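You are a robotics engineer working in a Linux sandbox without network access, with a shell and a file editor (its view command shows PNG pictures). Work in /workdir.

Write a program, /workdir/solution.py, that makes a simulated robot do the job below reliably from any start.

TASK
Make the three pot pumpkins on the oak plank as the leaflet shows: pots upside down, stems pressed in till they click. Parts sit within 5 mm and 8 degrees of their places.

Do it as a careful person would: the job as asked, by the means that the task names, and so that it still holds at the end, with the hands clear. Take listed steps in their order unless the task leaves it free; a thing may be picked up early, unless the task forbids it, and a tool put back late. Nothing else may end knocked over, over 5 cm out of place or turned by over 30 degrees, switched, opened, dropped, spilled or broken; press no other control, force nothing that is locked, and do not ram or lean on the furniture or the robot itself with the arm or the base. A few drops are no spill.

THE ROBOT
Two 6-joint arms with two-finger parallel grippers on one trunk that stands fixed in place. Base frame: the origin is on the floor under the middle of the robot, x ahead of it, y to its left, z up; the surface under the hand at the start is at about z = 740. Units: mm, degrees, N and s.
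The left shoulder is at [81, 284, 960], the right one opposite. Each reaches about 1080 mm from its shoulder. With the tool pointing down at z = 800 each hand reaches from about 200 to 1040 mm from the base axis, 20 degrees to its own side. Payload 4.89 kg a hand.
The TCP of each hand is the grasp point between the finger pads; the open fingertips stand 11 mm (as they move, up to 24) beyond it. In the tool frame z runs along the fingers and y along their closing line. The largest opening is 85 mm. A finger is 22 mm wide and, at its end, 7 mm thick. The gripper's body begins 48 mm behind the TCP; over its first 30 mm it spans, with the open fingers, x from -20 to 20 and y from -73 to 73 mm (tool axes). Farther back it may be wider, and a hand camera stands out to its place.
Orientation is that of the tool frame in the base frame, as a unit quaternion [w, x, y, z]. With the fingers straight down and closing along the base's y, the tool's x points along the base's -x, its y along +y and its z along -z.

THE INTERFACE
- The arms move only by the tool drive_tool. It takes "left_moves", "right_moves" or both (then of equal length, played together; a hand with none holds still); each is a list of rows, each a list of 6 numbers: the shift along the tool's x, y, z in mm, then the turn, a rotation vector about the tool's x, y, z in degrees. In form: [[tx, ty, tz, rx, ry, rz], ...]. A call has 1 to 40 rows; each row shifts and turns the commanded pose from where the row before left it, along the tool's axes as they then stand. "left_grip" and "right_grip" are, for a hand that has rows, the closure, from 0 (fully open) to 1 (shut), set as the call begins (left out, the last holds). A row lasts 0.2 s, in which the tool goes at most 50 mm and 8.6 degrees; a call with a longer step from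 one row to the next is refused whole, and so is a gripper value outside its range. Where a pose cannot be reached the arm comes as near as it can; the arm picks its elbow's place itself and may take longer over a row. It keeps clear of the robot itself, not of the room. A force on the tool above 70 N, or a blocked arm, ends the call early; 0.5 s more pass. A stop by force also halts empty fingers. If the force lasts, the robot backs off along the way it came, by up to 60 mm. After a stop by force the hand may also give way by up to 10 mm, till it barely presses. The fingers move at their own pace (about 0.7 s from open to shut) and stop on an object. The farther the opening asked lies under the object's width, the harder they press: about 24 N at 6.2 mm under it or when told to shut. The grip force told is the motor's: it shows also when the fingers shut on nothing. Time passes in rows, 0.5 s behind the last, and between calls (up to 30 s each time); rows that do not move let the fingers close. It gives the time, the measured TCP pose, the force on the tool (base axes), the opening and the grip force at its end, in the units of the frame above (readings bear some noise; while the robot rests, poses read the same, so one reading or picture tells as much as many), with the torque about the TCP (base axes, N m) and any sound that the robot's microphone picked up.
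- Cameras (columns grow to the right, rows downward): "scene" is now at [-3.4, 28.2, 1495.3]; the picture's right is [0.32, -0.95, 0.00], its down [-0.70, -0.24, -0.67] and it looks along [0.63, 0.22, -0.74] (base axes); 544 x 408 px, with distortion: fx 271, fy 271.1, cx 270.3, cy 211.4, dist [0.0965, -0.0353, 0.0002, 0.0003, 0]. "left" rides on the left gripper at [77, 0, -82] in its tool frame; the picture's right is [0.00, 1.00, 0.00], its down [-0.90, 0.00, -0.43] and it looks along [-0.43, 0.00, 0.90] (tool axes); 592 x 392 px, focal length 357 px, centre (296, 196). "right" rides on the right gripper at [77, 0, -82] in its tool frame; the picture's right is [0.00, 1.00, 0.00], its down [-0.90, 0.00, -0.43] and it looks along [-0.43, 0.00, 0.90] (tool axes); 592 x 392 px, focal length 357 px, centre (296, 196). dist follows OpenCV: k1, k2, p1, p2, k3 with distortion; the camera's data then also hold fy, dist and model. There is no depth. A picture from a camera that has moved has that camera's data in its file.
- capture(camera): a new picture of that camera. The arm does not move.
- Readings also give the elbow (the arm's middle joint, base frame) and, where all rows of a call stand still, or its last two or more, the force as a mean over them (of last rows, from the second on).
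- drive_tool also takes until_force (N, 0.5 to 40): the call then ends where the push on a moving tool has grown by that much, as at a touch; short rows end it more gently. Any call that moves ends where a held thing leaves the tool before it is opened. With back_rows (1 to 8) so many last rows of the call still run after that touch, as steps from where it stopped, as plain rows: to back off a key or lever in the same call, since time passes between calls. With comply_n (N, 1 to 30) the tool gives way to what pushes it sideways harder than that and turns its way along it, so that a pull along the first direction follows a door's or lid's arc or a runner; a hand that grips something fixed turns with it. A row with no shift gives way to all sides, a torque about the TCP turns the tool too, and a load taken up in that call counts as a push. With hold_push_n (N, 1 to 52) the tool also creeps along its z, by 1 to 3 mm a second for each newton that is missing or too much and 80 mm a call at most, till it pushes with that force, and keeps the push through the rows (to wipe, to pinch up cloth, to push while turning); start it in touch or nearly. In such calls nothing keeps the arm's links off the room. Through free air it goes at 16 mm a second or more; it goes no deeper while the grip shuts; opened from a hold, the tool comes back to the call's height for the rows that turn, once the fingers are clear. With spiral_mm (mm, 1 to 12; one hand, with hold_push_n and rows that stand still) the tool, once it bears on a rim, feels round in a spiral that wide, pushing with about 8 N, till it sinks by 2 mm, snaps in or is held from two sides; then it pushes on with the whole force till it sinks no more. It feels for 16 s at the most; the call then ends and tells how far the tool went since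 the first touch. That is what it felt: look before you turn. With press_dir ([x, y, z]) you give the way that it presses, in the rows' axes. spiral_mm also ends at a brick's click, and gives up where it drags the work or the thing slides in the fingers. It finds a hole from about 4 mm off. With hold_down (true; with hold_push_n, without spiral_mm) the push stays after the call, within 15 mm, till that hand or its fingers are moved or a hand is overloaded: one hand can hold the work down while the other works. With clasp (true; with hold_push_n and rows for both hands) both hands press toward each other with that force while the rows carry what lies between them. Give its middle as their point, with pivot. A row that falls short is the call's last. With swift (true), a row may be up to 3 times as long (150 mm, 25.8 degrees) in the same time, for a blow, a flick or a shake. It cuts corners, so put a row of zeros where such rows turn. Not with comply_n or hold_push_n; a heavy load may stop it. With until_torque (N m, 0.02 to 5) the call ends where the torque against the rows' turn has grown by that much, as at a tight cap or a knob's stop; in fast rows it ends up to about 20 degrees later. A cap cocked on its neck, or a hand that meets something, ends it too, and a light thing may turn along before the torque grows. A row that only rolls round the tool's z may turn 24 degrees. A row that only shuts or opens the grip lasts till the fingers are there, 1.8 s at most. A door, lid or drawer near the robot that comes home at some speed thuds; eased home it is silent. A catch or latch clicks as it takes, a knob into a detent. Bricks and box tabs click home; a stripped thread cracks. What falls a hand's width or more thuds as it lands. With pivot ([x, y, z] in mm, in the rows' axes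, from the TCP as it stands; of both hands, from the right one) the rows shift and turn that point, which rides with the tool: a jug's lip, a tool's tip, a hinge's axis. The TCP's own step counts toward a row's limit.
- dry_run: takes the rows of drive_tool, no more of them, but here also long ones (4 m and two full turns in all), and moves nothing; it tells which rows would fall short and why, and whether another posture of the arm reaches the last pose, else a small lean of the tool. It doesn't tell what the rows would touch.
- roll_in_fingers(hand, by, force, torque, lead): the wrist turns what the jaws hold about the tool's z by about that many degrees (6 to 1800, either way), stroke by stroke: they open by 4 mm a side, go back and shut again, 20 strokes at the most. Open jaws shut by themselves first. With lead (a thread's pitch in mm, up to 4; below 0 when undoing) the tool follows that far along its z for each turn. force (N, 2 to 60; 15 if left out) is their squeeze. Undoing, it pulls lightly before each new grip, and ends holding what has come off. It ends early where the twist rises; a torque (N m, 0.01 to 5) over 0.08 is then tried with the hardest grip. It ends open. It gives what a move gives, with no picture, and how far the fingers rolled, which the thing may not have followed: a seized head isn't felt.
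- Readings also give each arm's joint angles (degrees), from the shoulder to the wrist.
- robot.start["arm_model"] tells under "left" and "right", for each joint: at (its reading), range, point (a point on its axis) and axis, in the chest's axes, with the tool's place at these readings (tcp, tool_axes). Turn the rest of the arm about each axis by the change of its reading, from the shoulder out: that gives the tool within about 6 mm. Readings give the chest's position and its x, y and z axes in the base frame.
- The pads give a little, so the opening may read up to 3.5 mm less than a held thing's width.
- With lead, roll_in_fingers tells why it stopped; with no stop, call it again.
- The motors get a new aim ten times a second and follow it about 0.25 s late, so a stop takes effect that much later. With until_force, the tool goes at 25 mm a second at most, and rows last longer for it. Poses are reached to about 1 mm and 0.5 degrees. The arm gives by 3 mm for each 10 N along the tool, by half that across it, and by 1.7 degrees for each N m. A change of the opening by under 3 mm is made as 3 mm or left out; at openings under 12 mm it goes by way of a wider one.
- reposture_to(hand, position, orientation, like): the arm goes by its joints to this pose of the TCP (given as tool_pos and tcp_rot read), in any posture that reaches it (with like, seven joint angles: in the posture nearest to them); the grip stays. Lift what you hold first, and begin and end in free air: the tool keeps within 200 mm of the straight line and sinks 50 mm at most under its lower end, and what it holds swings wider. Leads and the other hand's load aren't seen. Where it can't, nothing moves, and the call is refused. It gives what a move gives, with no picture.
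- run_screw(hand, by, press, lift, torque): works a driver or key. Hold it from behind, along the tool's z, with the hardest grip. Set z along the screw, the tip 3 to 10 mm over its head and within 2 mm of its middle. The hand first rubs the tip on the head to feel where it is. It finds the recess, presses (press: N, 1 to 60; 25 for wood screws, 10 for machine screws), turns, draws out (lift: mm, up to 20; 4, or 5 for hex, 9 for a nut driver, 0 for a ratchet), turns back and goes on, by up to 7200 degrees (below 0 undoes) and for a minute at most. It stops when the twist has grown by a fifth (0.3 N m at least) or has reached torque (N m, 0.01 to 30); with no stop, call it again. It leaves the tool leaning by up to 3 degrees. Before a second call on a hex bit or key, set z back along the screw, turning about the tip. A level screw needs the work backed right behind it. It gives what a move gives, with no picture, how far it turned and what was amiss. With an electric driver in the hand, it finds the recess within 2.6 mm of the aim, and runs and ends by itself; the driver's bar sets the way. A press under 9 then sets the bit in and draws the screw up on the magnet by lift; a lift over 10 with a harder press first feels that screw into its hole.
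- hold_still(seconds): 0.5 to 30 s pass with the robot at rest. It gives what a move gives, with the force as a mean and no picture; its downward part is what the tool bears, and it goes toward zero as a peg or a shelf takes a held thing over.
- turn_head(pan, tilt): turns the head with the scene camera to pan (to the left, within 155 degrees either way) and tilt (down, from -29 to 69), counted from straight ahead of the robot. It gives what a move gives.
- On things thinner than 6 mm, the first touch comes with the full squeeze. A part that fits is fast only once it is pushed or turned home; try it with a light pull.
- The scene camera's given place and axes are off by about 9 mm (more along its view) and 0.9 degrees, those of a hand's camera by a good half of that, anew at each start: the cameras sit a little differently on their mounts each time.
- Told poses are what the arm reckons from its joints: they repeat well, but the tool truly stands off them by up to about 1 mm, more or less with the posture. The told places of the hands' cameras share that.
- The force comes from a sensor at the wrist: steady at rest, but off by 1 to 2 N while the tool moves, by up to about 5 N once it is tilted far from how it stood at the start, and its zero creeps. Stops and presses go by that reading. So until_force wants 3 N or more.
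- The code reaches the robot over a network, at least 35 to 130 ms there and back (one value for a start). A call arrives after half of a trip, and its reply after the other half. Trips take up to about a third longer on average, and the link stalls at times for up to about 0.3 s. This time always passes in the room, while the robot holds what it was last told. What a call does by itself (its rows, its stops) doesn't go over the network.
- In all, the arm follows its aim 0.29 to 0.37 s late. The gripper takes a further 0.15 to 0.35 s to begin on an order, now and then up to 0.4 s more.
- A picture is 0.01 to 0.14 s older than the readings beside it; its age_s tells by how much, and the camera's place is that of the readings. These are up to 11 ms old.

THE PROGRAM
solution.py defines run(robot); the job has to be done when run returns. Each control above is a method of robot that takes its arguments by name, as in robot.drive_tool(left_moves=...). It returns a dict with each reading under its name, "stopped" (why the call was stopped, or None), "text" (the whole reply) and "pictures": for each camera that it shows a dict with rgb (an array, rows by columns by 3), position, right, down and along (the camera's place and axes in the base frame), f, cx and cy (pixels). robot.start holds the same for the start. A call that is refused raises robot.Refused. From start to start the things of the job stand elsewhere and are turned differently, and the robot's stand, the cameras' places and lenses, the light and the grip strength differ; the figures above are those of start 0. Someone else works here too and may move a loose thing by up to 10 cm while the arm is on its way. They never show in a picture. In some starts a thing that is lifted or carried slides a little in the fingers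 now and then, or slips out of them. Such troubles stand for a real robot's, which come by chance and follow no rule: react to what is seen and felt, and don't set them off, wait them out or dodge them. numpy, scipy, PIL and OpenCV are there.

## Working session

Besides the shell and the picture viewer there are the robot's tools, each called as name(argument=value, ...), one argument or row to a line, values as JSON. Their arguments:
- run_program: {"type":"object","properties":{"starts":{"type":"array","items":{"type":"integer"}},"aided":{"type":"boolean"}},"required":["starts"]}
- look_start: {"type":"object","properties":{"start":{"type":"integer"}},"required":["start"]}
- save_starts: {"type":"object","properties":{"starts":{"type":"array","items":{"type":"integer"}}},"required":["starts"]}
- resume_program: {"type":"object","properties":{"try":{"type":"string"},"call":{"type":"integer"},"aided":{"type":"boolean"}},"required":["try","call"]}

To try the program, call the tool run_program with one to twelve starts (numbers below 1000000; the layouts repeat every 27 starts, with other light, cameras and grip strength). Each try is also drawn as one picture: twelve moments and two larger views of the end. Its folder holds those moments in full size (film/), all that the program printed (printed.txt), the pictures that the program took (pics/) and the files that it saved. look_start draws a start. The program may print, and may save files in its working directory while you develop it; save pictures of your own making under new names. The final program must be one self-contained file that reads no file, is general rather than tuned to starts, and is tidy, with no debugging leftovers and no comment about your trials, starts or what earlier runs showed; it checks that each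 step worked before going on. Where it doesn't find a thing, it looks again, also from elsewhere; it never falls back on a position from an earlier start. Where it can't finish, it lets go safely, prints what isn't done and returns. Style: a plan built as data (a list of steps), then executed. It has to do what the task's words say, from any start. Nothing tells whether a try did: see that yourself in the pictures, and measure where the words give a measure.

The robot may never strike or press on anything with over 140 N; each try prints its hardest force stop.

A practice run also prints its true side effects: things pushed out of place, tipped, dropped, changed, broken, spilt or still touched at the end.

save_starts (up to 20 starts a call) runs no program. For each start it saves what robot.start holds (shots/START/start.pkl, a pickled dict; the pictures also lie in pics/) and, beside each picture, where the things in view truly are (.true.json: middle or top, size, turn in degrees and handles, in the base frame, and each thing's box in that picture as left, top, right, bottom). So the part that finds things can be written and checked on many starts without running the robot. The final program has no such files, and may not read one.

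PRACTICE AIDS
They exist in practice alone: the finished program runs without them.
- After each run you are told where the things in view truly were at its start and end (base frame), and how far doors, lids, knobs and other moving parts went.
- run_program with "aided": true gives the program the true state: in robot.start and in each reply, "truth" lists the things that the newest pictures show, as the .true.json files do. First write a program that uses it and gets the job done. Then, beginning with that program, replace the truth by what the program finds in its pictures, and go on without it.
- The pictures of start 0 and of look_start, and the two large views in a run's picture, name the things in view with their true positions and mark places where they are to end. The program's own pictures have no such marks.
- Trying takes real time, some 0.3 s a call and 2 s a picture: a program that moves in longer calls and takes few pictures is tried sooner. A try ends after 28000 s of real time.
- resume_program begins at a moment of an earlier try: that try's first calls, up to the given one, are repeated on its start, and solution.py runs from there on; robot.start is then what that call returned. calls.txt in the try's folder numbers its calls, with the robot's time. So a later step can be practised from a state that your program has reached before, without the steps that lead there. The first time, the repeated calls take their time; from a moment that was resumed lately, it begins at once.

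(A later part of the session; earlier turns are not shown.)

run_program(
  starts=[54,55,56,57,58,59,60,61,62],
  aided=true,
)

```text
start 54: the program ran to its end; ended at 3277 s after 1312 calls; force stops 0; side effects: none; picture: runs/015_start54/film.png
truly, at the start (base frame, mm): oak display plank middle [848.0, 180.0, 752.0], turned -90.0 degrees; large pumpkin pot middle [674.0, 566.0, 790.0], turned -90.0 degrees; burlap collar middle [625.0, 146.0, 761.0], turned -90.0 degrees; green maple leaf middle [721.0, 146.0, 766.0], turned -90.0 degrees; middle pumpkin pot middle [674.0, 456.0, 784.0], turned -90.0 degrees; burlap collar middle [625.0, 56.0, 761.0], turned -90.0 degrees; yellow maple leaf middle [721.0, 56.0, 766.0], turned -90.0 degrees; little pumpkin pot middle [673.0, 359.0, 778.0], turned -90.0 degrees; burlap collar middle [624.0, -34.0, 761.0], turned -90.0 degrees; red maple leaf middle [721.0, -34.0, 766.0], turned -90.0 degrees; birch twig stem middle [629.0, -156.0, 758.0], turned 60.0 degrees; cork stem middle [788.0, -131.0, 751.0], turned -157.0 degrees; green knob stem middle [782.0, -67.0, 752.0], turned -84.0 degrees; burlap square middle [867.0, -102.0, 741.0], its own corners [[805.0, -52.0, 740.0], [820.0, -161.0, 740.0], [928.0, -150.0, 741.0], [914.0, -42.0, 741.0]], 100% lying open; pumpkin parts board middle [672.0, 231.0, 755.0], turned -90.0 degrees
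truly, at the end (base frame, mm): oak display plank middle [848.0, 180.0, 752.0], turned -90.0 degrees; large pumpkin pot middle [846.0, 277.0, 799.0], turned -56.0 degrees; burlap collar middle [845.0, 275.0, 844.0], turned -91.0 degrees; green maple leaf middle [831.0, 284.0, 851.0], turned 60.0 degrees; middle pumpkin pot middle [849.0, 167.0, 793.0], turned 112.0 degrees; burlap collar middle [848.0, 166.0, 832.0], turned -90.0 degrees; yellow maple leaf middle [829.0, 106.0, 778.0], turned -64.0 degrees; little pumpkin pot middle [850.0, 71.0, 787.0], turned 119.0 degrees; burlap collar middle [849.0, 72.0, 820.0], turned 89.0 degrees; red maple leaf middle [836.0, 75.0, 827.0], turned 75.0 degrees; birch twig stem middle [637.0, -164.0, 758.0], turned 60.0 degrees; cork stem middle [788.0, -131.0, 751.0], turned -157.0 degrees; green knob stem middle [791.0, -69.0, 752.0], turned -43.0 degrees
truly, parts that move: glue gun switch slides from 0 (shut) to 12 (open) mm: 0 at the start, 0 to 0 on the way, 0 at the end; glue gun trigger turns from 0 (shut) to 18 (open) degrees: -0 at the start, -0 to -0 on the way, -0 at the end
Stopped: the yellow leaf was not found.
Not done: yellow leaf, birch stem, cork stem, knob stem.

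start 55: the program ran to its end; ended at 1360 s after 550 calls; force stops 0; side effects: none; picture: runs/015_start55/film.png
truly, at the start (base frame, mm): oak display plank middle [998.0, 230.0, 752.0], turned -90.0 degrees; large pumpkin pot middle [830.0, 572.0, 790.0], turned -90.0 degrees; burlap collar middle [779.0, 153.0, 761.0], turned -90.0 degrees; green maple leaf middle [876.0, 152.0, 766.0], turned -90.0 degrees; middle pumpkin pot middle [829.0, 462.0, 784.0], turned -90.0 degrees; burlap collar middle [778.0, 63.0, 761.0], turned -90.0 degrees; yellow maple leaf middle [875.0, 62.0, 766.0], turned -90.0 degrees; little pumpkin pot middle [828.0, 366.0, 778.0], turned -90.0 degrees; burlap collar middle [778.0, -27.0, 761.0], turned -90.0 degrees; red maple leaf middle [874.0, -28.0, 766.0], turned -90.0 degrees; birch twig stem middle [907.0, -89.0, 758.0], turned -153.0 degrees; cork stem middle [762.0, -224.0, 751.0], turned -112.0 degrees; green knob stem middle [843.0, -237.0, 752.0], turned -104.0 degrees; pumpkin parts board middle [827.0, 238.0, 755.0], turned -90.0 degrees; cabinet handle middle [1005.0, 525.0, 758.0], turned -78.0 degrees
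truly, at the end (base frame, mm): oak display plank middle [998.0, 230.0, 752.0], turned -90.0 degrees; large pumpkin pot middle [998.0, 329.0, 799.0], turned 168.0 degrees; burlap collar middle [999.0, 329.0, 844.0], turned 88.0 degrees; green maple leaf middle [986.0, 336.0, 851.0], turned 60.0 degrees; middle pumpkin pot middle [998.0, 219.0, 793.0], turned -108.0 degrees; burlap collar middle [998.0, 219.0, 832.0], turned -90.0 degrees; yellow maple leaf middle [985.0, 214.0, 839.0], turned 111.0 degrees; little pumpkin pot middle [999.0, 122.0, 787.0], turned 26.0 degrees; burlap collar middle [999.0, 123.0, 820.0], turned -91.0 degrees; red maple leaf middle [985.0, 126.0, 827.0], turned 75.0 degrees; birch twig stem middle [998.0, 327.0, 863.0], turned -90.0 degrees; cork stem middle [998.0, 219.0, 848.0], turned 27.0 degrees; green knob stem middle [999.0, 122.0, 834.0], turned -127.0 degrees
truly, parts that move: glue gun trigger turns from 0 (shut) to 18 (open) degrees: -0 at the start, -0 to -0 on the way, -0 at the end
The three pumpkins are made.

start 56: the program ran to its end; ended at 1535 s after 567 calls; force stops 0; side effects: none; picture: runs/015_start56/film.png
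truly, at the start (base frame, mm): oak display plank middle [798.0, 180.0, 752.0], turned -90.0 degrees; large pumpkin pot middle [609.0, 526.0, 790.0], turned -89.0 degrees; burlap collar middle [571.0, 105.0, 761.0], turned -89.0 degrees; green maple leaf middle [668.0, 107.0, 766.0], turned -89.0 degrees; middle pumpkin pot middle [611.0, 416.0, 784.0], turned -89.0 degrees; burlap collar middle [573.0, 15.0, 761.0], turned -89.0 degrees; yellow maple leaf middle [670.0, 17.0, 766.0], turned -89.0 degrees; little pumpkin pot middle [613.0, 319.0, 778.0], turned -89.0 degrees; burlap collar middle [575.0, -75.0, 761.0], turned -89.0 degrees; red maple leaf middle [672.0, -73.0, 766.0], turned -89.0 degrees; birch twig stem middle [513.0, -222.0, 749.0], turned 91.0 degrees; cork stem middle [607.0, -247.0, 751.0], turned 108.0 degrees; green knob stem middle [702.0, -284.0, 752.0], turned -129.0 degrees; pumpkin parts board middle [616.0, 191.0, 755.0], turned -89.0 degrees; cabinet handle middle [805.0, 475.0, 758.0], turned -78.0 degrees; pot pumpkin leaflet middle [952.0, 195.0, 860.0], turned -90.0 degrees
truly, at the end (base frame, mm): oak display plank middle [798.0, 180.0, 752.0], turned -90.0 degrees; large pumpkin pot middle [796.0, 278.0, 799.0], turned -145.0 degrees; burlap collar middle [795.0, 278.0, 844.0], turned -90.0 degrees; green maple leaf middle [782.0, 285.0, 851.0], turned 61.0 degrees; middle pumpkin pot middle [798.0, 168.0, 793.0], turned 17.0 degrees; burlap collar middle [800.0, 168.0, 832.0], turned 90.0 degrees; yellow maple leaf middle [787.0, 163.0, 839.0], turned 110.0 degrees; little pumpkin pot middle [798.0, 73.0, 787.0], turned -32.0 degrees; burlap collar middle [797.0, 73.0, 820.0], turned -90.0 degrees; red maple leaf middle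 [784.0, 77.0, 827.0], turned 75.0 degrees; birch twig stem middle [796.0, 276.0, 863.0], turned -90.0 degrees; cork stem middle [798.0, 168.0, 848.0], turned 74.0 degrees; green knob stem middle [798.0, 73.0, 834.0], turned 137.0 degrees
truly, parts that move: glue gun switch slides from 0 (shut) to 12 (open) mm: 0 at the start, 0 to 0 on the way, 0 at the end; glue gun trigger turns from 0 (shut) to 18 (open) degrees: -0 at the start, -0 to -0 on the way, -0 at the end
The three pumpkins are made.

start 57: the program ran to its end; ended at 1257 s after 470 calls; force stops 0; side effects: none; picture: runs/015_start57/film.png
truly, at the start (base frame, mm): oak display plank middle [794.0, 90.0, 752.0], turned -91.0 degrees; large pumpkin pot middle [625.0, 415.0, 790.0], turned -90.0 degrees; burlap collar middle [578.0, -5.0, 761.0], turned -90.0 degrees; green maple leaf middle [674.0, -5.0, 766.0], turned -90.0 degrees; middle pumpkin pot middle [625.0, 305.0, 784.0], turned -90.0 degrees; burlap collar middle [578.0, -95.0, 761.0], turned -90.0 degrees; yellow maple leaf middle [674.0, -95.0, 766.0], turned -90.0 degrees; little pumpkin pot middle [625.0, 208.0, 778.0], turned -90.0 degrees; burlap collar middle [578.0, -185.0, 761.0], turned -90.0 degrees; red maple leaf middle [674.0, -185.0, 766.0], turned -90.0 degrees; birch twig stem middle [759.0, -154.0, 750.0], turned -18.0 degrees; cork stem middle [585.0, -369.0, 751.0], turned -88.0 degrees; green knob stem middle [532.0, -348.0, 752.0], turned 14.0 degrees; cabinet handle middle [805.0, 375.0, 758.0], turned -78.0 degrees; burlap square middle [817.0, -201.0, 741.0], its own corners [[755.0, -152.0, 740.0], [770.0, -260.0, 740.0], [878.0, -250.0, 741.0], [864.0, -142.0, 741.0]], 100%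 lying open; pumpkin parts board middle [625.0, 80.0, 755.0], turned -90.0 degrees
truly, at the end (base frame, mm): oak display plank middle [794.0, 90.0, 752.0], turned -91.0 degrees; large pumpkin pot middle [795.0, 188.0, 799.0], turned -64.0 degrees; burlap collar middle [796.0, 189.0, 844.0], turned 89.0 degrees; green maple leaf middle [782.0, 196.0, 851.0], turned 59.0 degrees; middle pumpkin pot middle [795.0, 77.0, 793.0], turned -53.0 degrees; burlap collar middle [794.0, 77.0, 832.0], turned 89.0 degrees; yellow maple leaf middle [780.0, 72.0, 839.0], turned 109.0 degrees; little pumpkin pot middle [794.0, -19.0, 787.0], turned -64.0 degrees; burlap collar middle [795.0, -20.0, 820.0], turned 86.0 degrees; red maple leaf middle [782.0, -15.0, 827.0], turned 73.0 degrees; birch twig stem middle [795.0, 187.0, 863.0], turned -92.0 degrees; cork stem middle [795.0, 77.0, 848.0], turned 60.0 degrees; green knob stem middle [794.0, -19.0, 834.0], turned -172.0 degrees
truly, parts that move: glue gun trigger turns from 0 (shut) to 18 (open) degrees: -0 at the start, -0 to -0 on the way, -0 at the end
The three pumpkins are made.

start 58: the program ran to its end; ended at 1374 s after 513 calls; force stops 0; side effects: none; picture: runs/015_start58/film.png
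truly, at the start (base frame, mm): oak display plank middle [848.0, 180.0, 752.0], turned -90.0 degrees; large pumpkin pot middle [677.0, 501.0, 790.0], turned -91.0 degrees; burlap collar middle [623.0, 82.0, 761.0], turned -91.0 degrees; green maple leaf middle [719.0, 81.0, 766.0], turned -91.0 degrees; middle pumpkin pot middle [675.0, 391.0, 784.0], turned -91.0 degrees; burlap collar middle [621.0, -8.0, 761.0], turned -91.0 degrees; yellow maple leaf middle [718.0, -9.0, 766.0], turned -91.0 degrees; little pumpkin pot middle [673.0, 295.0, 778.0], turned -91.0 degrees; burlap collar middle [620.0, -98.0, 761.0], turned -91.0 degrees; red maple leaf middle [716.0, -99.0, 766.0], turned -91.0 degrees; birch twig stem middle [628.0, -247.0, 749.0], turned 92.0 degrees; cork stem middle [706.0, -152.0, 760.0], turned 80.0 degrees; green knob stem middle [817.0, -127.0, 752.0], turned -107.0 degrees; pumpkin parts board middle [671.0, 167.0, 755.0], turned -91.0 degrees; burlap square middle [868.0, -102.0, 741.0], its own corners [[805.0, -53.0, 740.0], [821.0, -162.0, 740.0], [929.0, -150.0, 741.0], [913.0, -42.0, 741.0]], 100% lying open; cabinet handle middle [855.0, 475.0, 758.0], turned -78.0 degrees
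truly, at the end (base frame, mm): oak display plank middle [848.0, 180.0, 752.0], turned -90.0 degrees; large pumpkin pot middle [849.0, 276.0, 799.0], turned -95.0 degrees; burlap collar middle [849.0, 276.0, 844.0], turned -91.0 degrees; green maple leaf middle [835.0, 283.0, 851.0], turned 61.0 degrees; middle pumpkin pot middle [849.0, 165.0, 793.0], turned -49.0 degrees; burlap collar middle [850.0, 164.0, 832.0], turned 91.0 degrees; yellow maple leaf middle [836.0, 158.0, 839.0], turned 113.0 degrees; little pumpkin pot middle [850.0, 72.0, 787.0], turned -122.0 degrees; burlap collar middle [851.0, 72.0, 820.0], turned 90.0 degrees; red maple leaf middle [837.0, 76.0, 827.0], turned 75.0 degrees; birch twig stem middle [849.0, 274.0, 863.0], turned -90.0 degrees; cork stem middle [849.0, 165.0, 848.0], turned 44.0 degrees; green knob stem middle [850.0, 72.0, 834.0], turned -132.0 degrees
truly, parts that move: glue gun trigger turns from 0 (shut) to 18 (open) degrees: -0 at the start, -0 to -0 on the way, -0 at the end
The three pumpkins are made.

start 59: the program ran to its end; ended at 1746 s after 675 calls; force stops 0; side effects: none; picture: runs/015_start59/film.png
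truly, at the start (base frame, mm): oak display plank middle [998.0, 80.0, 752.0], turned -90.0 degrees; large pumpkin pot middle [825.0, 415.0, 790.0], turned -90.0 degrees; burlap collar middle [778.0, -5.0, 761.0], turned -90.0 degrees; green maple leaf middle [874.0, -5.0, 766.0], turned -90.0 degrees; middle pumpkin pot middle [825.0, 305.0, 784.0], turned -90.0 degrees; burlap collar middle [778.0, -95.0, 761.0], turned -90.0 degrees; yellow maple leaf middle [874.0, -95.0, 766.0], turned -90.0 degrees; little pumpkin pot middle [825.0, 208.0, 778.0], turned -90.0 degrees; burlap collar middle [778.0, -185.0, 761.0], turned -90.0 degrees; red maple leaf middle [874.0, -185.0, 766.0], turned -90.0 degrees; birch twig stem middle [729.0, -338.0, 749.0], turned 71.0 degrees; cork stem middle [933.0, -165.0, 751.0], turned -17.0 degrees; green knob stem middle [697.0, -53.0, 752.0], turned 157.0 degrees; pumpkin parts board middle [825.0, 80.0, 755.0], turned -90.0 degrees
truly, at the end (base frame, mm): oak display plank middle [998.0, 80.0, 752.0], turned -90.0 degrees; large pumpkin pot middle [997.0, 178.0, 799.0], turned 3.0 degrees; burlap collar middle [996.0, 179.0, 844.0], turned -91.0 degrees; green maple leaf middle [985.0, 185.0, 851.0], turned 59.0 degrees; middle pumpkin pot middle [998.0, 68.0, 793.0], turned -14.0 degrees; burlap collar middle [998.0, 68.0, 832.0], turned -89.0 degrees; yellow maple leaf middle [984.0, 63.0, 839.0], turned 111.0 degrees; little pumpkin pot middle [999.0, -28.0, 787.0], turned -79.0 degrees; burlap collar middle [999.0, -28.0, 820.0], turned -89.0 degrees; red maple leaf middle [984.0, -24.0, 827.0], turned 75.0 degrees; birch twig stem middle [997.0, 177.0, 863.0], turned -91.0 degrees; cork stem middle [998.0, 68.0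, 848.0], turned -48.0 degrees; green knob stem middle [999.0, -28.0, 834.0], turned 146.0 degrees
truly, parts that move: glue gun switch slides from 0 (shut) to 12 (open) mm: 0 at the start, 0 to 0 on the way, 0 at the end; glue gun trigger turns from 0 (shut) to 18 (open) degrees: -0 at the start, -0 to -0 on the way, -0 at the end
Stopped: there is too little room round the knob stem.
Not done: birch stem.

start 60: the program ran to its end; ended at 1603 s after 564 calls; force stops 0; side effects: none; picture: runs/015_start60/film.png
truly, at the start (base frame, mm): oak display plank middle [793.0, 82.0, 752.0], turned -91.0 degrees; large pumpkin pot middle [616.0, 396.0, 790.0], turned -89.0 degrees; burlap collar middle [575.0, -25.0, 761.0], turned -89.0 degrees; green maple leaf middle [671.0, -23.0, 766.0], turned -89.0 degrees; middle pumpkin pot middle [617.0, 286.0, 784.0], turned -89.0 degrees; burlap collar middle [576.0, -115.0, 761.0], turned -89.0 degrees; yellow maple leaf middle [673.0, -113.0, 766.0], turned -89.0 degrees; little pumpkin pot middle [619.0, 189.0, 778.0], turned -89.0 degrees; burlap collar middle [578.0, -205.0, 761.0], turned -89.0 degrees; red maple leaf middle [674.0, -203.0, 766.0], turned -89.0 degrees; birch twig stem middle [753.0, -182.0, 750.0], turned -56.0 degrees; cork stem middle [739.0, -239.0, 751.0], turned 169.0 degrees; green knob stem middle [677.0, -385.0, 752.0], turned -113.0 degrees; pumpkin parts board middle [621.0, 61.0, 755.0], turned -89.0 degrees; pot pumpkin leaflet middle [952.0, 95.0, 860.0], turned -90.0 degrees; cabinet handle middle [805.0, 375.0, 758.0], turned -78.0 degrees
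truly, at the end (base frame, mm): oak display plank middle [793.0, 82.0, 752.0], turned -91.0 degrees; large pumpkin pot middle [794.0, 179.0, 799.0], turned -52.0 degrees; burlap collar middle [793.0, 178.0, 844.0], turned -93.0 degrees; green maple leaf middle [781.0, 186.0, 851.0], turned 58.0 degrees; middle pumpkin pot middle [792.0, 68.0, 793.0], turned -67.0 degrees; burlap collar middle [793.0, 68.0, 832.0], turned 87.0 degrees; yellow maple leaf middle [778.0, 63.0, 839.0], turned 109.0 degrees; little pumpkin pot middle [793.0, -27.0, 787.0], turned -57.0 degrees; burlap collar middle [793.0, -28.0, 820.0], turned 88.0 degrees; red maple leaf middle [780.0, -24.0, 827.0], turned 73.0 degrees; birch twig stem middle [794.0, 178.0, 863.0], turned -91.0 degrees; cork stem middle [792.0, 68.0, 848.0], turned -159.0 degrees; green knob stem middle [793.0, -27.0, 834.0], turned -63.0 degrees
truly, parts that move: glue gun trigger turns from 0 (shut) to 18 (open) degrees: -0 at the start, -0 to -0 on the way, -0 at the end
The three pumpkins are made.

start 61: the program ran to its end; ended at 1209 s after 460 calls; force stops 0; side effects: none; picture: runs/015_start61/film.png
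truly, at the start (base frame, mm): oak display plank middle [948.0, 230.0, 752.0], turned -90.0 degrees; large pumpkin pot middle [783.0, 573.0, 790.0], turned -92.0 degrees; burlap collar middle [721.0, 155.0, 761.0], turned -92.0 degrees; green maple leaf middle [817.0, 152.0, 766.0], turned -92.0 degrees; middle pumpkin pot middle [779.0, 463.0, 784.0], turned -92.0 degrees; burlap collar middle [717.0, 65.0, 761.0], turned -92.0 degrees; yellow maple leaf middle [814.0, 62.0, 766.0], turned -92.0 degrees; little pumpkin pot middle [775.0, 366.0, 778.0], turned -92.0 degrees; burlap collar middle [714.0, -25.0, 761.0], turned -92.0 degrees; red maple leaf middle [811.0, -28.0, 766.0], turned -92.0 degrees; birch twig stem middle [835.0, -176.0, 749.0], turned 87.0 degrees; cork stem middle [678.0, -154.0, 758.0], turned 12.0 degrees; green knob stem middle [894.0, -70.0, 752.0], turned -19.0 degrees; pumpkin parts board middle [771.0, 238.0, 755.0], turned -92.0 degrees; cabinet handle middle [955.0, 525.0, 758.0], turned -78.0 degrees
truly, at the end (base frame, mm): oak display plank middle [948.0, 230.0, 752.0], turned -90.0 degrees; large pumpkin pot middle [948.0, 326.0, 799.0], turned -119.0 degrees; burlap collar middle [949.0, 326.0, 844.0], turned 91.0 degrees; green maple leaf middle [936.0, 332.0, 851.0], turned 60.0 degrees; middle pumpkin pot middle [950.0, 217.0, 793.0], turned -94.0 degrees; burlap collar middle [950.0, 216.0, 832.0], turned -91.0 degrees; yellow maple leaf middle [936.0, 212.0, 839.0], turned 109.0 degrees; little pumpkin pot middle [949.0, 120.0, 787.0], turned -47.0 degrees; burlap collar middle [950.0, 120.0, 820.0], turned -92.0 degrees; red maple leaf middle [936.0, 123.0, 827.0], turned 76.0 degrees; birch twig stem middle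 [948.0, 325.0, 863.0], turned -90.0 degrees; cork stem middle [950.0, 217.0, 848.0], turned 146.0 degrees; green knob stem middle [949.0, 120.0, 834.0], turned 176.0 degrees
truly, parts that move: glue gun trigger turns from 0 (shut) to 18 (open) degrees: -0 at the start, -0 to -0 on the way, -0 at the end
The three pumpkins are made.

start 62: the program ran to its end; ended at 1376 s after 533 calls; force stops 0; side effects: none; picture: runs/015_start62/film.png
truly, at the start (base frame, mm): oak display plank middle [948.0, 280.0, 752.0], turned -90.0 degrees; large pumpkin pot middle [753.0, 649.0, 790.0], turned -90.0 degrees; burlap collar middle [705.0, 230.0, 761.0], turned -90.0 degrees; green maple leaf middle [801.0, 229.0, 766.0], turned -90.0 degrees; middle pumpkin pot middle [752.0, 539.0, 784.0], turned -90.0 degrees; burlap collar middle [704.0, 140.0, 761.0], turned -90.0 degrees; yellow maple leaf middle [801.0, 139.0, 766.0], turned -90.0 degrees; little pumpkin pot middle [752.0, 442.0, 778.0], turned -90.0 degrees; burlap collar middle [704.0, 50.0, 761.0], turned -90.0 degrees; red maple leaf middle [801.0, 49.0, 766.0], turned -90.0 degrees; birch twig stem middle [666.0, -100.0, 749.0], turned 22.0 degrees; cork stem middle [837.0, -156.0, 751.0], turned 154.0 degrees; green knob stem middle [868.0, 2.0, 752.0], turned 101.0 degrees; pumpkin parts board middle [752.0, 314.0, 755.0], turned -90.0 degrees
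truly, at the end (base frame, mm): oak display plank middle [948.0, 280.0, 752.0], turned -90.0 degrees; large pumpkin pot middle [948.0, 377.0, 799.0], turned -54.0 degrees; green maple leaf middle [935.0, 385.0, 851.0], turned 60.0 degrees; middle pumpkin pot middle [947.0, 268.0, 793.0], turned -84.0 degrees; burlap collar middle [947.0, 267.0, 832.0], turned -90.0 degrees; yellow maple leaf middle [934.0, 262.0, 839.0], turned 111.0 degrees; little pumpkin pot middle [948.0, 173.0, 787.0], turned -45.0 degrees; burlap collar middle [948.0, 172.0, 820.0], turned -90.0 degrees; red maple leaf middle [933.0, 175.0, 827.0], turned 75.0 degrees; birch twig stem middle [948.0, 376.0, 863.0], turned -91.0 degrees; cork stem middle [947.0, 268.0, 848.0], turned 56.0 degrees; green knob stem middle [948.0, 173.0, 834.0], turned 141.0 degrees
truly, parts that move: glue gun trigger turns from 0 (shut) to 18 (open) degrees: -0 at the start, -0 to -0 on the way, -0 at the end
The three pumpkins are made.
```

```bash
cd /workdir; ls runs/015_start55 | grep -v "^v[0-9]"; for s in 54 55 56 57 58 59 60 61 62; do echo "== $s $(grep real runs/015_start$s/log.txt | tail -1)"; grep -n "^mishap\|^postponed\|^pressed\|^hold wide\|^search" runs/015_start$s/log.txt | sed -E 's/ +/ /g; s/\[ /[/g' | cut -c1-150 | head -14; done
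```

```text
calls.txt
film
film.png
log.txt
pics
printed.txt
solution.py
== 54   v392 call 1311 real 5433
143:hold wide large pot m=0.21 e=0.27 n=179 at [644.7 551.6 800. ] tilt 100 yaw -19 ERR [-5.3 -6.4 12. ] true tilt 104 yaw -28.0 change [-7.5 0.8 12.3
148:hold wide large pot m=0.21 e=0.28 n=179 at [847.6 259.5 823.3] tilt 7 yaw -134 ERR [-0.4 10.5 -9.7] true tilt 5 yaw -115.0 change [-7.7 0.8 12. 1.
154:mishap in hand: the large pot met something on its way down
160:hold wide large pot m=0.24 e=0.30 n=175 at [640.7 548.8 799.6] tilt 100 yaw -7 ERR [-1.3 -6.2 12.6] true tilt 105 yaw -21.0 change [-7.5 0.7 14.4 
166:mishap in hand: the large pot met something on its way down
171:hold wide large pot m=0.24 e=0.30 n=175 at [640.3 549.1 800.8] tilt 100 yaw -7 ERR [-1.7 -6.9 12.8] true tilt 105 yaw -21.0 change [-7.6 0.5 14.8 
177:mishap in hand: the large pot met something on its way down
182:hold wide large pot m=0.24 e=0.30 n=178 at [640.3 549.6 801.2] tilt 100 yaw -7 ERR [-1.7 -6.4 13.2] true tilt 105 yaw -21.0 change [-7.6 0.5 14.6 
188:mishap in hand: the large pot met something on its way down
193:hold wide large pot m=0.23 e=0.30 n=178 at [640.4 549.7 801. ] tilt 100 yaw -7 ERR [-1.6 -6.3 13. ] true tilt 105 yaw -21.0 change [-7.6 0.6 14.7 
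199:mishap in hand: the large pot met something on its way down
216:search near large pot m=0.55 e=0.72 n=432 at [633.9 557. 786.5] tilt 105 yaw -88 ERR [-0.1 1. -0.5] true tilt 105 yaw -17.0
272:mishap in hand: the large pot met something on its way down
273:mishap in hand: no grasp takes the large pot to its place
== 55   v178 call 549 real 2687
230:mishap: the little pot is not where it was
244:search near little pot m=0.48 e=0.68 n=504 at [877.5 450. 778.4] tilt 180 yaw 0 ERR [0.5 0. 0.4] true tilt 180 yaw -91.0
552:mishap: the fingers missed the red leaf
566:search near red leaf m=0.24 e=0.30 n=144 at [842.8 -42.8 751.5] tilt 6 yaw -162 ERR [-2.2 -3.8 -11.5] true tilt 23 yaw -100.0
582:search near red leaf m=0.51 e=0.76 n=397 at [845.6 -38.8 762.7] tilt 22 yaw -100 ERR [0.6 0.2 -0.3] true tilt 23 yaw -100.0
596:search red leaf m=0.61 e=0.80 n=266 at [845.6 -38.6 762.5] tilt 21 yaw -100 ERR [0.6 0.4 -0.5] true tilt 23 yaw -100.0
699:postponed: there is too little room round the birch stem
735:pressed cork stem True [-1.5 0.9 13.1] 1.5 [-0.7 0.3 5.9]
782:pressed knob stem True [-4.6 -3. 17.7] 1.4 [0.7 0.2 1.4]
865:pressed birch stem True [-5.3 -2.2 16.8] 4.3 [0.3 -0.4 1.8]
== 56   v179 call 566 real 2938
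554:postponed: there is too little room round the birch stem
594:pressed cork stem True [-0.7 -1.6 13.8] 1.8 [-0.1 0.1 4.2]
640:mishap in hand: the knob stem met something on its way down
683:pressed knob stem True [-4.1 -2.6 21. ] 1.4 [0.1 0.3 1.3]
753:mishap in hand: the birch stem slipped out of the fingers
754:mishap: the birch stem slipped out of the fingers
767:search birch stem m=0.49 e=0.68 n=319 at [645.1 -29.3 759.5] tilt 91 yaw 9 ERR [-0.9 0.7 1.5] true tilt 91 yaw 10.0
785:hold wide birch stem m=0.21 e=0.50 n=62 at [642.7 -19.2 792.3] tilt 91 yaw 15 ERR [-1.3 10.8 5.3] true tilt 90 yaw 13.0 change [8.6 -0.5 -6.7 -0.3
809:search near birch stem m=0.57 e=0.65 n=284 at [646.1 253.2 759. ] tilt 91 yaw 123 ERR [0.1 1.2 1. ] true tilt 91 yaw 124.0
875:pressed birch stem True [-0.8 -0.7 19.8] 1.4 [0.7 -0.3 0.4]
== 57   v150 call 469 real 2499
615:pressed birch stem True [-4.5 -0.5 15.6] 1.6 [0.5 -0.4 1. ]
642:mishap: the left hand found no free way
674:pressed cork stem True [-0.4 1.7 17.1] 1.7 [0.9 -0.2 0.8]
720:pressed knob stem True [-2.1 3.9 18.3] 1.7 [1. 0.5 1.4]
== 58   v161 call 512 real 2642
617:pressed birch stem True [-4.2 3.1 16.2] 1.1 [-0.1 -0.3 0.7]
644:postponed: there is too little room round the cork stem
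681:pressed knob stem True [-4.6 -2.3 16. ] 2.2 [0.1 -0.1 -0.3]
715:mishap: the fingers missed the cork stem
781:pressed cork stem True [-2.2 2.8 14.2] 1.6 [-0.7 0.6 5.1]
== 59   v216 call 674 real 3129
789:pressed birch stem True [-2.2 -1.6 17.6] 1.6 [0.5 -0.7 2. ]
810:search near birch stem m=0.13 e=0.28 n=504 at [1088.6 207.1 756.4] tilt 83 yaw -118 ERR [91.6 30.1 -106.6] true tilt 0 yaw -91.0
828:search near birch stem m=0.13 e=0.24 n=462 at [1116. 238.4 754.1] tilt 92 yaw -40 ERR [119. 61.4 -108.9] true tilt 0 yaw -91.0
841:search birch stem m=0.35 e=0.39 n=193 at [1082.4 -28.9 751.2] tilt 94 yaw -69 ERR [85.4 -205.9 -111.8] true tilt 0 yaw -91.0
843:search near birch stem m=0.00 e=0.00 n=0
845:search near birch stem m=0.00 e=0.00 n=0
858:search birch stem m=0.36 e=0.39 n=135 at [1084.2 -37.5 749.3] tilt 92 yaw 100 ERR [87.2 -214.5 -113.7] true tilt 0 yaw -91.0
860:search near birch stem m=0.00 e=0.00 n=0
862:search near birch stem m=0.00 e=0.00 n=0
875:search birch stem m=0.13 e=0.28 n=307 at [1116.9 -48.6 752.7] tilt 86 yaw 54 ERR [119.9 -225.6 -110.3] true tilt 0 yaw -91.0
888:search birch stem m=0.27 e=0.34 n=227 at [1141.2 186.8 752.1] tilt 76 yaw 150 ERR [144.2 9.8 -110.9] true tilt 0 yaw -91.0
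890:search near birch stem m=0.00 e=0.00 n=0
892:search near birch stem m=0.00 e=0.00 n=0
905:search birch stem m=0.17 e=0.27 n=300 at [1132.7 233.8 757.3] tilt 113 yaw -0 ERR [135.7 56.8 -105.7] true tilt 0 yaw -91.0
== 60   v171 call 563 real 3056
545:hold wide birch stem m=0.34 e=0.49 n=96 at [758.6 -177. 774.1] tilt 97 yaw -61 ERR [7.6 4. -4.9] true tilt 95 yaw -60.0 change [-4.5 1. 7.7 0.5 -1
555:mishap in hand: the birch stem met something on its way down
598:mishap in hand: the birch stem met something on its way down
629:hold wide birch stem m=0.24 e=0.39 n=91 at [581.5 289.8 781.2] tilt 96 yaw 17 ERR [-2.5 8.8 -5.8] true tilt 93 yaw 15.0 change [-6.3 0.9 7. 0.3 -2
639:mishap in hand: the birch stem met something on its way down
681:mishap in hand: the birch stem met something on its way down
756:pressed birch stem True [-3.1 4.9 16.2] 4.3 [0.1 0.6 0.6]
783:postponed: there is too little room round the cork stem
820:pressed knob stem True [-5.1 4.2 16.2] 1.4 [-0.3 1.8 -0.5]
865:pressed cork stem True [1.2 -1.5 15. ] 1.6 [-0.1 -1.3 3.6]
== 61   v148 call 459 real 2399
208:hold wide middle pot m=0.47 e=0.66 n=123 at [944.8 216.8 815.5] tilt 1 yaw -90 ERR [0.8 -0.2 -0.5] true tilt 2 yaw -93.0 change [6.7 0.4 1.2 0.2 -
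534:postponed: there is too little room round the birch stem
573:pressed cork stem True [-5.2 1.2 15.3] 1.4 [-0.1 0.6 2. ]
621:pressed knob stem True [-2.3 1.9 16.4] 1.6 [0. 0.8 2.5]
702:pressed birch stem True [-6. 0.8 15.3] 1.2 [0. 0.1 1.6]
== 62   v171 call 532 real 2580
169:mishap: the middle pot is not where it was
183:search near middle pot m=0.48 e=0.70 n=338 at [759.2 620.9 785.4] tilt 180 yaw 0 ERR [-0.8 -0.1 1.4] true tilt 180 yaw -92.0
212:mishap in hand: the middle pot met something on its way down
341:hold wide little pot m=0.55 e=0.63 n=235 at [948.8 172.5 805.9] tilt 0 yaw -60 ERR [-0.2 0.5 1.9] true tilt 1 yaw -45.0 change [7. 0.1 10.2 0.2 -0
664:pressed birch stem True [-1. 0.8 15.8] 1.2 [0.7 -0.6 0.9]
743:pressed cork stem True [-4.1 3.1 18.7] 1.7 [-0.1 0.4 4.2]
818:pressed knob stem True [-3.2 1.2 21.7] 1.9 [0.9 0.7 1.8]
835:search near knob stem m=0.21 e=0.32 n=161 at [1036.8 287. 754.7] tilt 95 yaw 79 ERR [88.8 114. -79.3] true tilt 0 yaw 141.0
```

```bash
cd /workdir && sed -n 128,156p runs/015_start54/log.txt | grep -v "^    try" | sed -E 's/ +/ /g; s/\[ /[/g; s/the force on the tool changed.*//' | cut -c1-190; grep -n "^mishap\|^postponed\|^STEP\|^sits" runs/015_start54/log.txt | sed -E 's/Step\(picture=., action=.[a-z_]*., //' | cut -c1-90 | tail -n +8 | head -60
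```

```text
 d61 t=205.0 l n=17 to [628. 543.3 929.7] err [0.5 -0.7 -0. ] F [0.0, -0.6, 0.2] gap 85.2 0.0 {'_grip': 0.0} 
 v24 call 62 real 550
measure large pot m=0.58 e=0.75 n=425 at [642. 564.3 786.6] tilt 105 yaw -25 ERR [-0. 1.3 -0.4] true tilt 105 yaw -27.0
sits? large pot [-247.7 -217.4 38.9] 105.4 0
plan large pot 12 [(0, 'L', 26, 1.9, 3.9, 68), (121, 'L', 26, 1.3, 5.0, 40)]
 d63 t=209.8 l n=12 to [651.1 629.1 803.3] err [0. -0.2 0. ] F [-3.5, 4.5, -0.9] gap 85.2 0.1 {'_grip': 0.0} 
 v25 call 64 real 558
confirm large pot m=0.59 e=0.69 n=221 at [642. 563.4 786.3] tilt 105 yaw -25 ERR [-0. 0.4 -0.7] true tilt 105 yaw -27.0
 d65 t=211.0 l n=1 to [650.8 626.4 802.3] err [0.3 -0.7 -0.1] F [-3.4, 5.0, -0.7] gap 85.2 0.1 {'_grip': 0.0} 
 d66 t=211.9 l n=1 to [650.8 626.4 802.3] err [0.4 -0.5 -0. ] F [-3.6, 5.0, -0.5] gap 85.2 0.0 {'_grip': 0.0} 
 d67 t=215.4 l n=14 to [646.7 577.7 781.9] err [0.4 -0.8 -0.2] F [-4.2, 5.0, -0.6] gap 85.2 0.0 {'force': 6} 
 d68 t=217.3 l n=1 to [646.7 577.7 781.9] err [0.4 -0.7 -0.1] F [-4.0, 5.1, -0.5] gap 73.2 34.3 {'_grip': 1.0} 
 d69 t=219.9 l n=6 to [646.7 577.7 811.9] err [0.5 -1. -0.9] F [-3.3, 4.1, -2.3] gap 67.6 29.2 {} 
 v26 call 70 real 572
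hold large pot m=0.12 e=0.19 n=131 at [643.2 559.2 810.9] tilt 107 yaw -28 ERR [-6.8 1.2 22.9] true tilt 104 yaw -28.0 change [-1.9 -0.7 2.7 -0.7 2.7 1.8]
hold wide large pot m=0.21 e=0.27 n=179 at [644.7 551.6 800. ] tilt 100 yaw -19 ERR [-5.3 -6.4 12. ] true tilt 104 yaw -28.0 change [-7.5 0.8 12.3 1. -6. -2. ]
plan large pot 2 [(0, 'L', 50, 0.0, 3.2, 67), (121, 'L', 50, 1.3, 4.9, 40)]
 d71 t=238.7 l n=39 to [846.9 278.1 844.5] err [0.3 -0.2 -0.3] F [-2.3, 3.5, -2.1] gap 67.6 29.9 {} 
 v27 call 72 real 610
hold large pot m=0.13 e=0.22 n=133 at [847.9 273.8 826.6] tilt 5 yaw -135 ERR [-0.1 24.8 -6.4] true tilt 5 yaw -115.0 change [-1.1 0.3 2.4 -0.2 4.9 0.6]
hold wide large pot m=0.21 e=0.28 n=179 at [847.6 259.5 823.3] tilt 7 yaw -134 ERR [-0.4 10.5 -9.7] true tilt 5 yaw -115.0 change [-7.7 0.8 12. 1.3 -7. -2.4]
confirm plank m=0.11 e=0.37 n=53 at [847.2 180.3 752.4] tilt 0 yaw -90 ERR [-0.8 0.3 0.4] true tilt 0 yaw -90.0
 d73 t=245.4 l n=1 to [847.1 277.5 842.1] err [0.7 -1. -0.4] F [-2.4, 3.9, -2.3] gap 67.6 29.6 {} 
 d74 t=248.1 l n=14 to [846.5 278.6 812.4] err [0.5 -1.1 7.8] F [-1.6, 3.1, 0.0] gap 67.2 29.4 {'force': 4.5} stopped in row 11 (left hand): 
lowered large pot 6.1
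 d75 t=249.6 l n=4 to [846.5 278.6 844.1] err [0.3 -0.7 0.3] F [-2.3, 4.0, -3.1] gap 67.2 29.5 {} 
mishap in hand: the large pot met something on its way down
plan large pot 5 [(0, 'L', 50, 0.0, 3.2, 67), (10, 'L', 50, 1.7, 4.9, 65)]
 d76 t=263.0 l n=40 to [639.8 577.3 825.4] err [0.4 -0.3 -0.4] F [-3.2, 5.3, -2.4] gap 65.2 32.6 {} 
224:sits? large pot [-239.  -213.4   39.1] 105.2 0
251:sits? large pot [2.1 1.1 1.2] 0.0 0
272:mishap in hand: the large pot met something on its way down
273:mishap in hand: no grasp takes the large pot to its place
274:mishap in hand: no grasp takes the large pot to its place
275:mishap in hand: no grasp takes the large pot to its place
276:mishap in hand: no grasp takes the large pot to its place
285:sits? large pot [-2.3 -0.8  1.4] 0.0 0
306:mishap in hand: the large pot met something on its way down
307:mishap in hand: no grasp takes the large pot to its place
308:mishap in hand: no grasp takes the large pot to its place
309:mishap in hand: no grasp takes the large pot to its place
310:mishap in hand: no grasp takes the large pot to its place
319:sits? large pot [-2.4  1.2  2.1] 0.0 0
340:mishap in hand: the large pot met something on its way down
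341:mishap in hand: no grasp takes the large pot to its place
342:mishap in hand: no grasp takes the large pot to its place
343:mishap in hand: no grasp takes the large pot to its place
344:mishap in hand: no grasp takes the large pot to its place
353:sits? large pot [ 0.4 -2.3  1.2] 0.1 0
354:STEP part='middle pot', boss=1, turn=0) call 187
387:sits? middle pot [-340.1 -213.4   31.8] 104.9 0
408:mishap in hand: the middle pot met something on its way down
429:sits? middle pot [-356.1 -224.3   32.1] 104.8 0
450:mishap in hand: the middle pot met something on its way down
466:sits? middle pot [-355.  -225.2   32.5] 104.9 0
487:mishap in hand: the middle pot met something on its way down
503:sits? middle pot [-356.2 -227.5   32.8] 104.8 0
530:sits? middle pot [-355.  -209.    32.5] 104.6 0
557:sits? middle pot [-0.8  2.3  1.1] 0.0 0
578:mishap in hand: the middle pot met something on its way down
579:mishap in hand: no grasp takes the middle pot to its place
580:mishap in hand: no grasp takes the middle pot to its place
581:mishap in hand: no grasp takes the middle pot to its place
582:mishap in hand: no grasp takes the middle pot to its place
591:sits? middle pot [0.6 1.3 1.1] 0.0 0
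592:STEP part='little pot', boss=2, turn=0) call 337
624:sits? little pot [-177.  -209.6   24.1] 103.0 0
651:sits? little pot [-0.7  3.4  1. ] 0.0 0
672:mishap in hand: the little pot met something on its way down
673:mishap in hand: no grasp takes the little pot to its place
674:mishap in hand: no grasp takes the little pot to its place
675:mishap in hand: no grasp takes the little pot to its place
676:mishap in hand: no grasp takes the little pot to its place
685:sits? little pot [1.2 1.9 1. ] 0.0 0
686:STEP part='first collar', boss=0, turn=0) call 397
697:sits? large pot [ 0.6 -2.1  1.6] 0.0 0
724:sits? first collar [ 133.  -221.6  -82.3] 0.0 30.3
751:sits? first collar [ 133.2 -221.3  -82.6] 0.0 14.8
778:sits? first collar [ 132.5 -222.1  -82.1] 0.0 30.2
804:mishap in hand: the first collar met something on its way down
805:mishap in hand: no grasp takes the first collar to its place
806:mishap in hand: no grasp takes the first collar to its place
807:mishap in hand: no grasp takes the first collar to its place
816:sits? first collar [ 1.9 -0.3  1.8] 1.6 2.4
817:STEP part='second collar', boss=1, turn=0) call 482
828:sits? middle pot [0.7 1.1 1.4] 0.0 0
855:sits? second collar [ 1.5 -1.6  1.1] 0.0 0.7
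856:STEP part='third collar', boss=2, turn=0) call 508
867:sits? little pot [1.1 2.  1.5] 0.0 0
```

```bash
cd /workdir && cat > dev/ln.sh <<'E'
#!/bin/bash
# ln.sh run start from to [d]
sed -n "$3,$4p" /workdir/runs/$1_start$2/log.txt | grep -v "^    try" | if [ "$5" = d ]; then cat; else grep -v "^  d[0-9]" ; fi | awk '/^  v[0-9]/{v=$1;next}{print (v?v" ":"")$0; v=""}' | sed -E 's/ +/ /g; s/\[ /[/g; s/ \]/]/g; s/true tilt/T/; s/stopped in row/STOP/; s/the force on the tool changed by as much.*//; s/'"'"'//g; s/ m=[0-9.]* / /; s/ t=[0-9.]+ / /; s/\{_grip: ([0-9.]+)\}/g\1/; s/\{\}//' | cut -c1-170
E
chmod +x dev/ln.sh; grep "^calib" runs/015_start54/log.txt; dev/ln.sh 015 54 225 272; dev/ln.sh 015 54 698 780; grep -n "gap [0-9.]* [1-9][0-9]\.[0-9] {'_grip': 1.0" -A1 runs/015_start54/log.txt | grep -o "gap [0-9.]* [0-9.]*" | paste - - | head -24 | paste - - -
```

```text
calibrated left [  2.7  -2.3 -15.9  -0.2  -0.1  -0.3] 899 0.2
calibrated right [-0.2 -1.5 -0.1 -0.  -0.3 -0.6] 1186 0.22
plan large pot 2 [(0, L, 20, 2.3, 5.4, 75), (120, L, 20, 0.6, 5.4, 30)]
v37 confirm large pot e=0.71 n=226 at [633.9 555.8 786.6] tilt 105 yaw -88 ERR [-0.1 -0.2 -0.4] T 105 yaw -17.0
v38 hold large pot e=0.68 n=148 at [633.4 555.2 817.2] tilt 106 yaw -86 ERR [-0.6 0.2 0.2] T 105 yaw -17.0 change [1.6 -0. -2.9 -0.4 1.2 0.7]
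plan large pot 2 [(0, L, 50, 0.0, 4.6, 74), (120, L, 50, 0.7, 4.6, 31)]
v39 hold large pot e=0.69 n=148 at [848.5 275.1 829.7] tilt 0 yaw -60 ERR [0.5 0.1 0.7] T 1 yaw -101.0 change [-0.1 0.1 -0.4 0.1 0.3 -0.2]
confirm plank e=0.59 n=113 at [847.6 180.7 752.3] tilt 0 yaw -90 ERR [-0.4 0.7 0.3] T 0 yaw -90.0
lowered large pot 2.5
v41 measure large pot e=0.69 n=512 at [848.5 276.6 799.9] tilt 0 yaw -60 ERR [-0.5 0.6 0.9] T 0 yaw -101.0
sits? large pot [2.1 1.1 1.2] 0.0 0
plan large pot 2 [(0, L, 2, 0.0, 7.1, 0), (121, L, 2, 0.0, 7.1, 0)]
v42 confirm large pot e=0.67 n=249 at [849. 276.3 800.4] tilt 0 yaw -60 ERR [-0. 0.3 1.4] T 0 yaw -101.0
v43 hold large pot e=0.66 n=174 at [848.7 275.6 830.] tilt 0 yaw -60 ERR [0.7 0.6 1.] T 0 yaw -101.0 change [1.6 -0.1 -2.5 0.1 -0. 0.]
plan large pot 2 [(0, L, 50, 0.0, 6.8, 0), (120, L, 50, 0.0, 6.8, 0)]
v44 hold large pot e=0.67 n=173 at [845.8 279.1 826.6] tilt 0 yaw -90 ERR [-0.2 0.1 1.6] T 0 yaw -131.0 change [0.1 0. -0.1 0. -0. 0.]
confirm plank e=0.56 n=70 at [848.2 180.2 751.7] tilt 0 yaw -90 ERR [0.2 0.2 -0.3] T 0 yaw -90.0
lowered large pot 4.5
mishap in hand: the large pot met something on its way down
plan first collar 140 [(0, L, 224, 0.0, 7.1, 10), (15, L, 224, 1.5, 1.0, 10)]
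v119 confirm first collar e=0.60 n=142 at [625.4 146.9 761.] tilt 0 yaw -90 ERR [0.4 0.9 -0.] T 0 yaw -90.0
v120 hold first collar e=0.58 n=136 at [625.2 145.1 790.8] tilt 2 yaw -90 ERR [-0.8 0.1 -1.2] T 3 yaw -90.0 change [0.9 -0.7 -2.4 -1.9 -0.1 0.8]
plan first collar 147 [(0, L, 792, 0.0, 4.1, 10), (3, L, 792, 0.6, 2.9, 10), (3, L, 290, 0.0, 5.7, 10), (15, L, 290, 1.5, 1.0, 10)]
v121 hold first collar e=0.59 n=136 at [625.3 143.5 788.4] tilt 0 yaw -60 ERR [0.3 0.5 -0.6] T 1 yaw -60.0 change [0.5 -0.1 -0.8 -0.5 0.2 0.2]
confirm board e=0.62 n=96 at [672.5 231.6 755.4] tilt 0 yaw -90 ERR [0.5 0.6 0.4] T 0 yaw -90.0
lowered first collar 3.1
v123 measure first collar e=0.58 n=293 at [624.2 144.6 760.7] tilt 0 yaw -60 ERR [0.2 0.6 -0.3] T 0 yaw -60.0
sits? first collar [133. -221.6 -82.3] 0.0 30.3
plan first collar 140 [(0, L, 422, 0.0, 5.9, 10), (15, L, 422, 1.5, 1.0, 10)]
v124 confirm first collar e=0.55 n=142 at [624.1 144.6 760.7] tilt 0 yaw -59 ERR [0.1 0.6 -0.3] T 0 yaw -60.0
v125 hold first collar e=0.51 n=133 at [624.3 144.1 790.] tilt 1 yaw -59 ERR [0.3 0.1 -1.] T 2 yaw -60.0 change [1.1 -0.5 -2.9 -1.3 -0.4 0.2]
plan first collar 148 [(0, L, 792, 0.0, 2.8, 10), (12, L, 792, 0.7, 2.6, 10), (12, L, 356, 0.0, 5.7, 10), (15, L, 356, 1.5, 1.0, 10)]
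v126 hold first collar e=0.57 n=134 at [626. 144.1 788.4] tilt 1 yaw -105 ERR [-0. 0.1 -0.6] T 0 yaw -106.0 change [0.5 -0.1 -0.8 -0.5 0.3 -0.1]
confirm board e=0.63 n=89 at [672.5 231.9 755.4] tilt 0 yaw -90 ERR [0.5 0.9 0.4] T 0 yaw -90.0
lowered first collar 3.2
v128 measure first collar e=0.58 n=297 at [624.5 144.4 760.4] tilt 0 yaw -105 ERR [0.5 0.4 -0.6] T 0 yaw -106.0
sits? first collar [133.2 -221.3 -82.6] 0.0 14.8
plan first collar 140 [(0, L, 422, 0.0, 5.6, 10), (15, L, 422, 1.5, 1.0, 10)]
v129 confirm first collar e=0.56 n=142 at [624.5 144.9 760.7] tilt 0 yaw -105 ERR [0.5 0.9 -0.3] T 0 yaw -106.0
v130 hold first collar e=0.52 n=133 at [625.3 145.3 790.1] tilt 2 yaw -104 ERR [0.3 1.3 -0.9] T 2 yaw -105.0 change [1.2 0.1 -2.7 0.9 -1.1 -1.]
plan first collar 147 [(0, L, 792, 0.0, 3.1, 9), (11, L, 792, 0.6, 2.9, 9), (11, L, 422, 0.0, 5.7, 10), (15, L, 422, 1.5, 1.0, 10)]
v131 hold first collar e=0.59 n=132 at [625.6 144.5 788.4] tilt 1 yaw 59 ERR [-0.4 0.5 -0.6] T 1 yaw 59.0 change [0.5 0.1 -0.8 0.4 0.6 0.5]
confirm board e=0.55 n=82 at [672.4 231.6 755.4] tilt 0 yaw -90 ERR [0.4 0.6 0.4] T 0 yaw -90.0
lowered first collar 3.1
v133 measure first collar e=0.57 n=293 at [623.7 145.1 760.9] tilt 0 yaw 60 ERR [-0.3 1.1 -0.1] T 0 yaw 59.0
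sits? first collar [132.5 -222.1 -82.1] 0.0 30.2
plan first collar 140 [(0, L, 422, 0.0, 6.1, 10), (15, L, 422, 1.5, 1.0, 10)]
gap 9.6 33.8	gap 9.6 34.4	gap 73.2 34.3	gap 67.6 29.2	gap 72.8 34.1	gap 72.8 33.8
gap 69.6 34.0	gap 69.6 33.2	gap 69.6 33.7	gap 69.6 33.8	gap 69.6 33.7	gap 69.6 33.9
gap 9.6 33.9	gap 9.6 33.8	gap 60.4 33.6	gap 60.4 33.1	gap 60.8 34.1	gap 60.8 33.6
gap 60.8 33.9	gap 60.8 33.2	gap 60.8 33.4	gap 60.8 33.4	gap 62.4 33.5	gap 62.4 33.7
gap 59.2 33.4	gap 59.2 33.3	gap 9.6 33.8	gap 9.6 34.1	gap 52.4 33.1	gap 52.4 33.3
gap 49.6 34.0	gap 49.6 33.6	gap 54.0 33.4	gap 54.0 34.0	gap 52.4 33.7	gap 52.4 33.2
gap 52.4 33.8	gap 52.4 34.4	gap 52.8 33.9	gap 52.8 32.7	gap 52.4 33.6	gap 52.4 33.7
gap 54.0 33.8	gap 54.0 34.3	gap 55.2 33.9	gap 55.2 33.4	gap 55.2 33.6	gap 55.2 33.9
```

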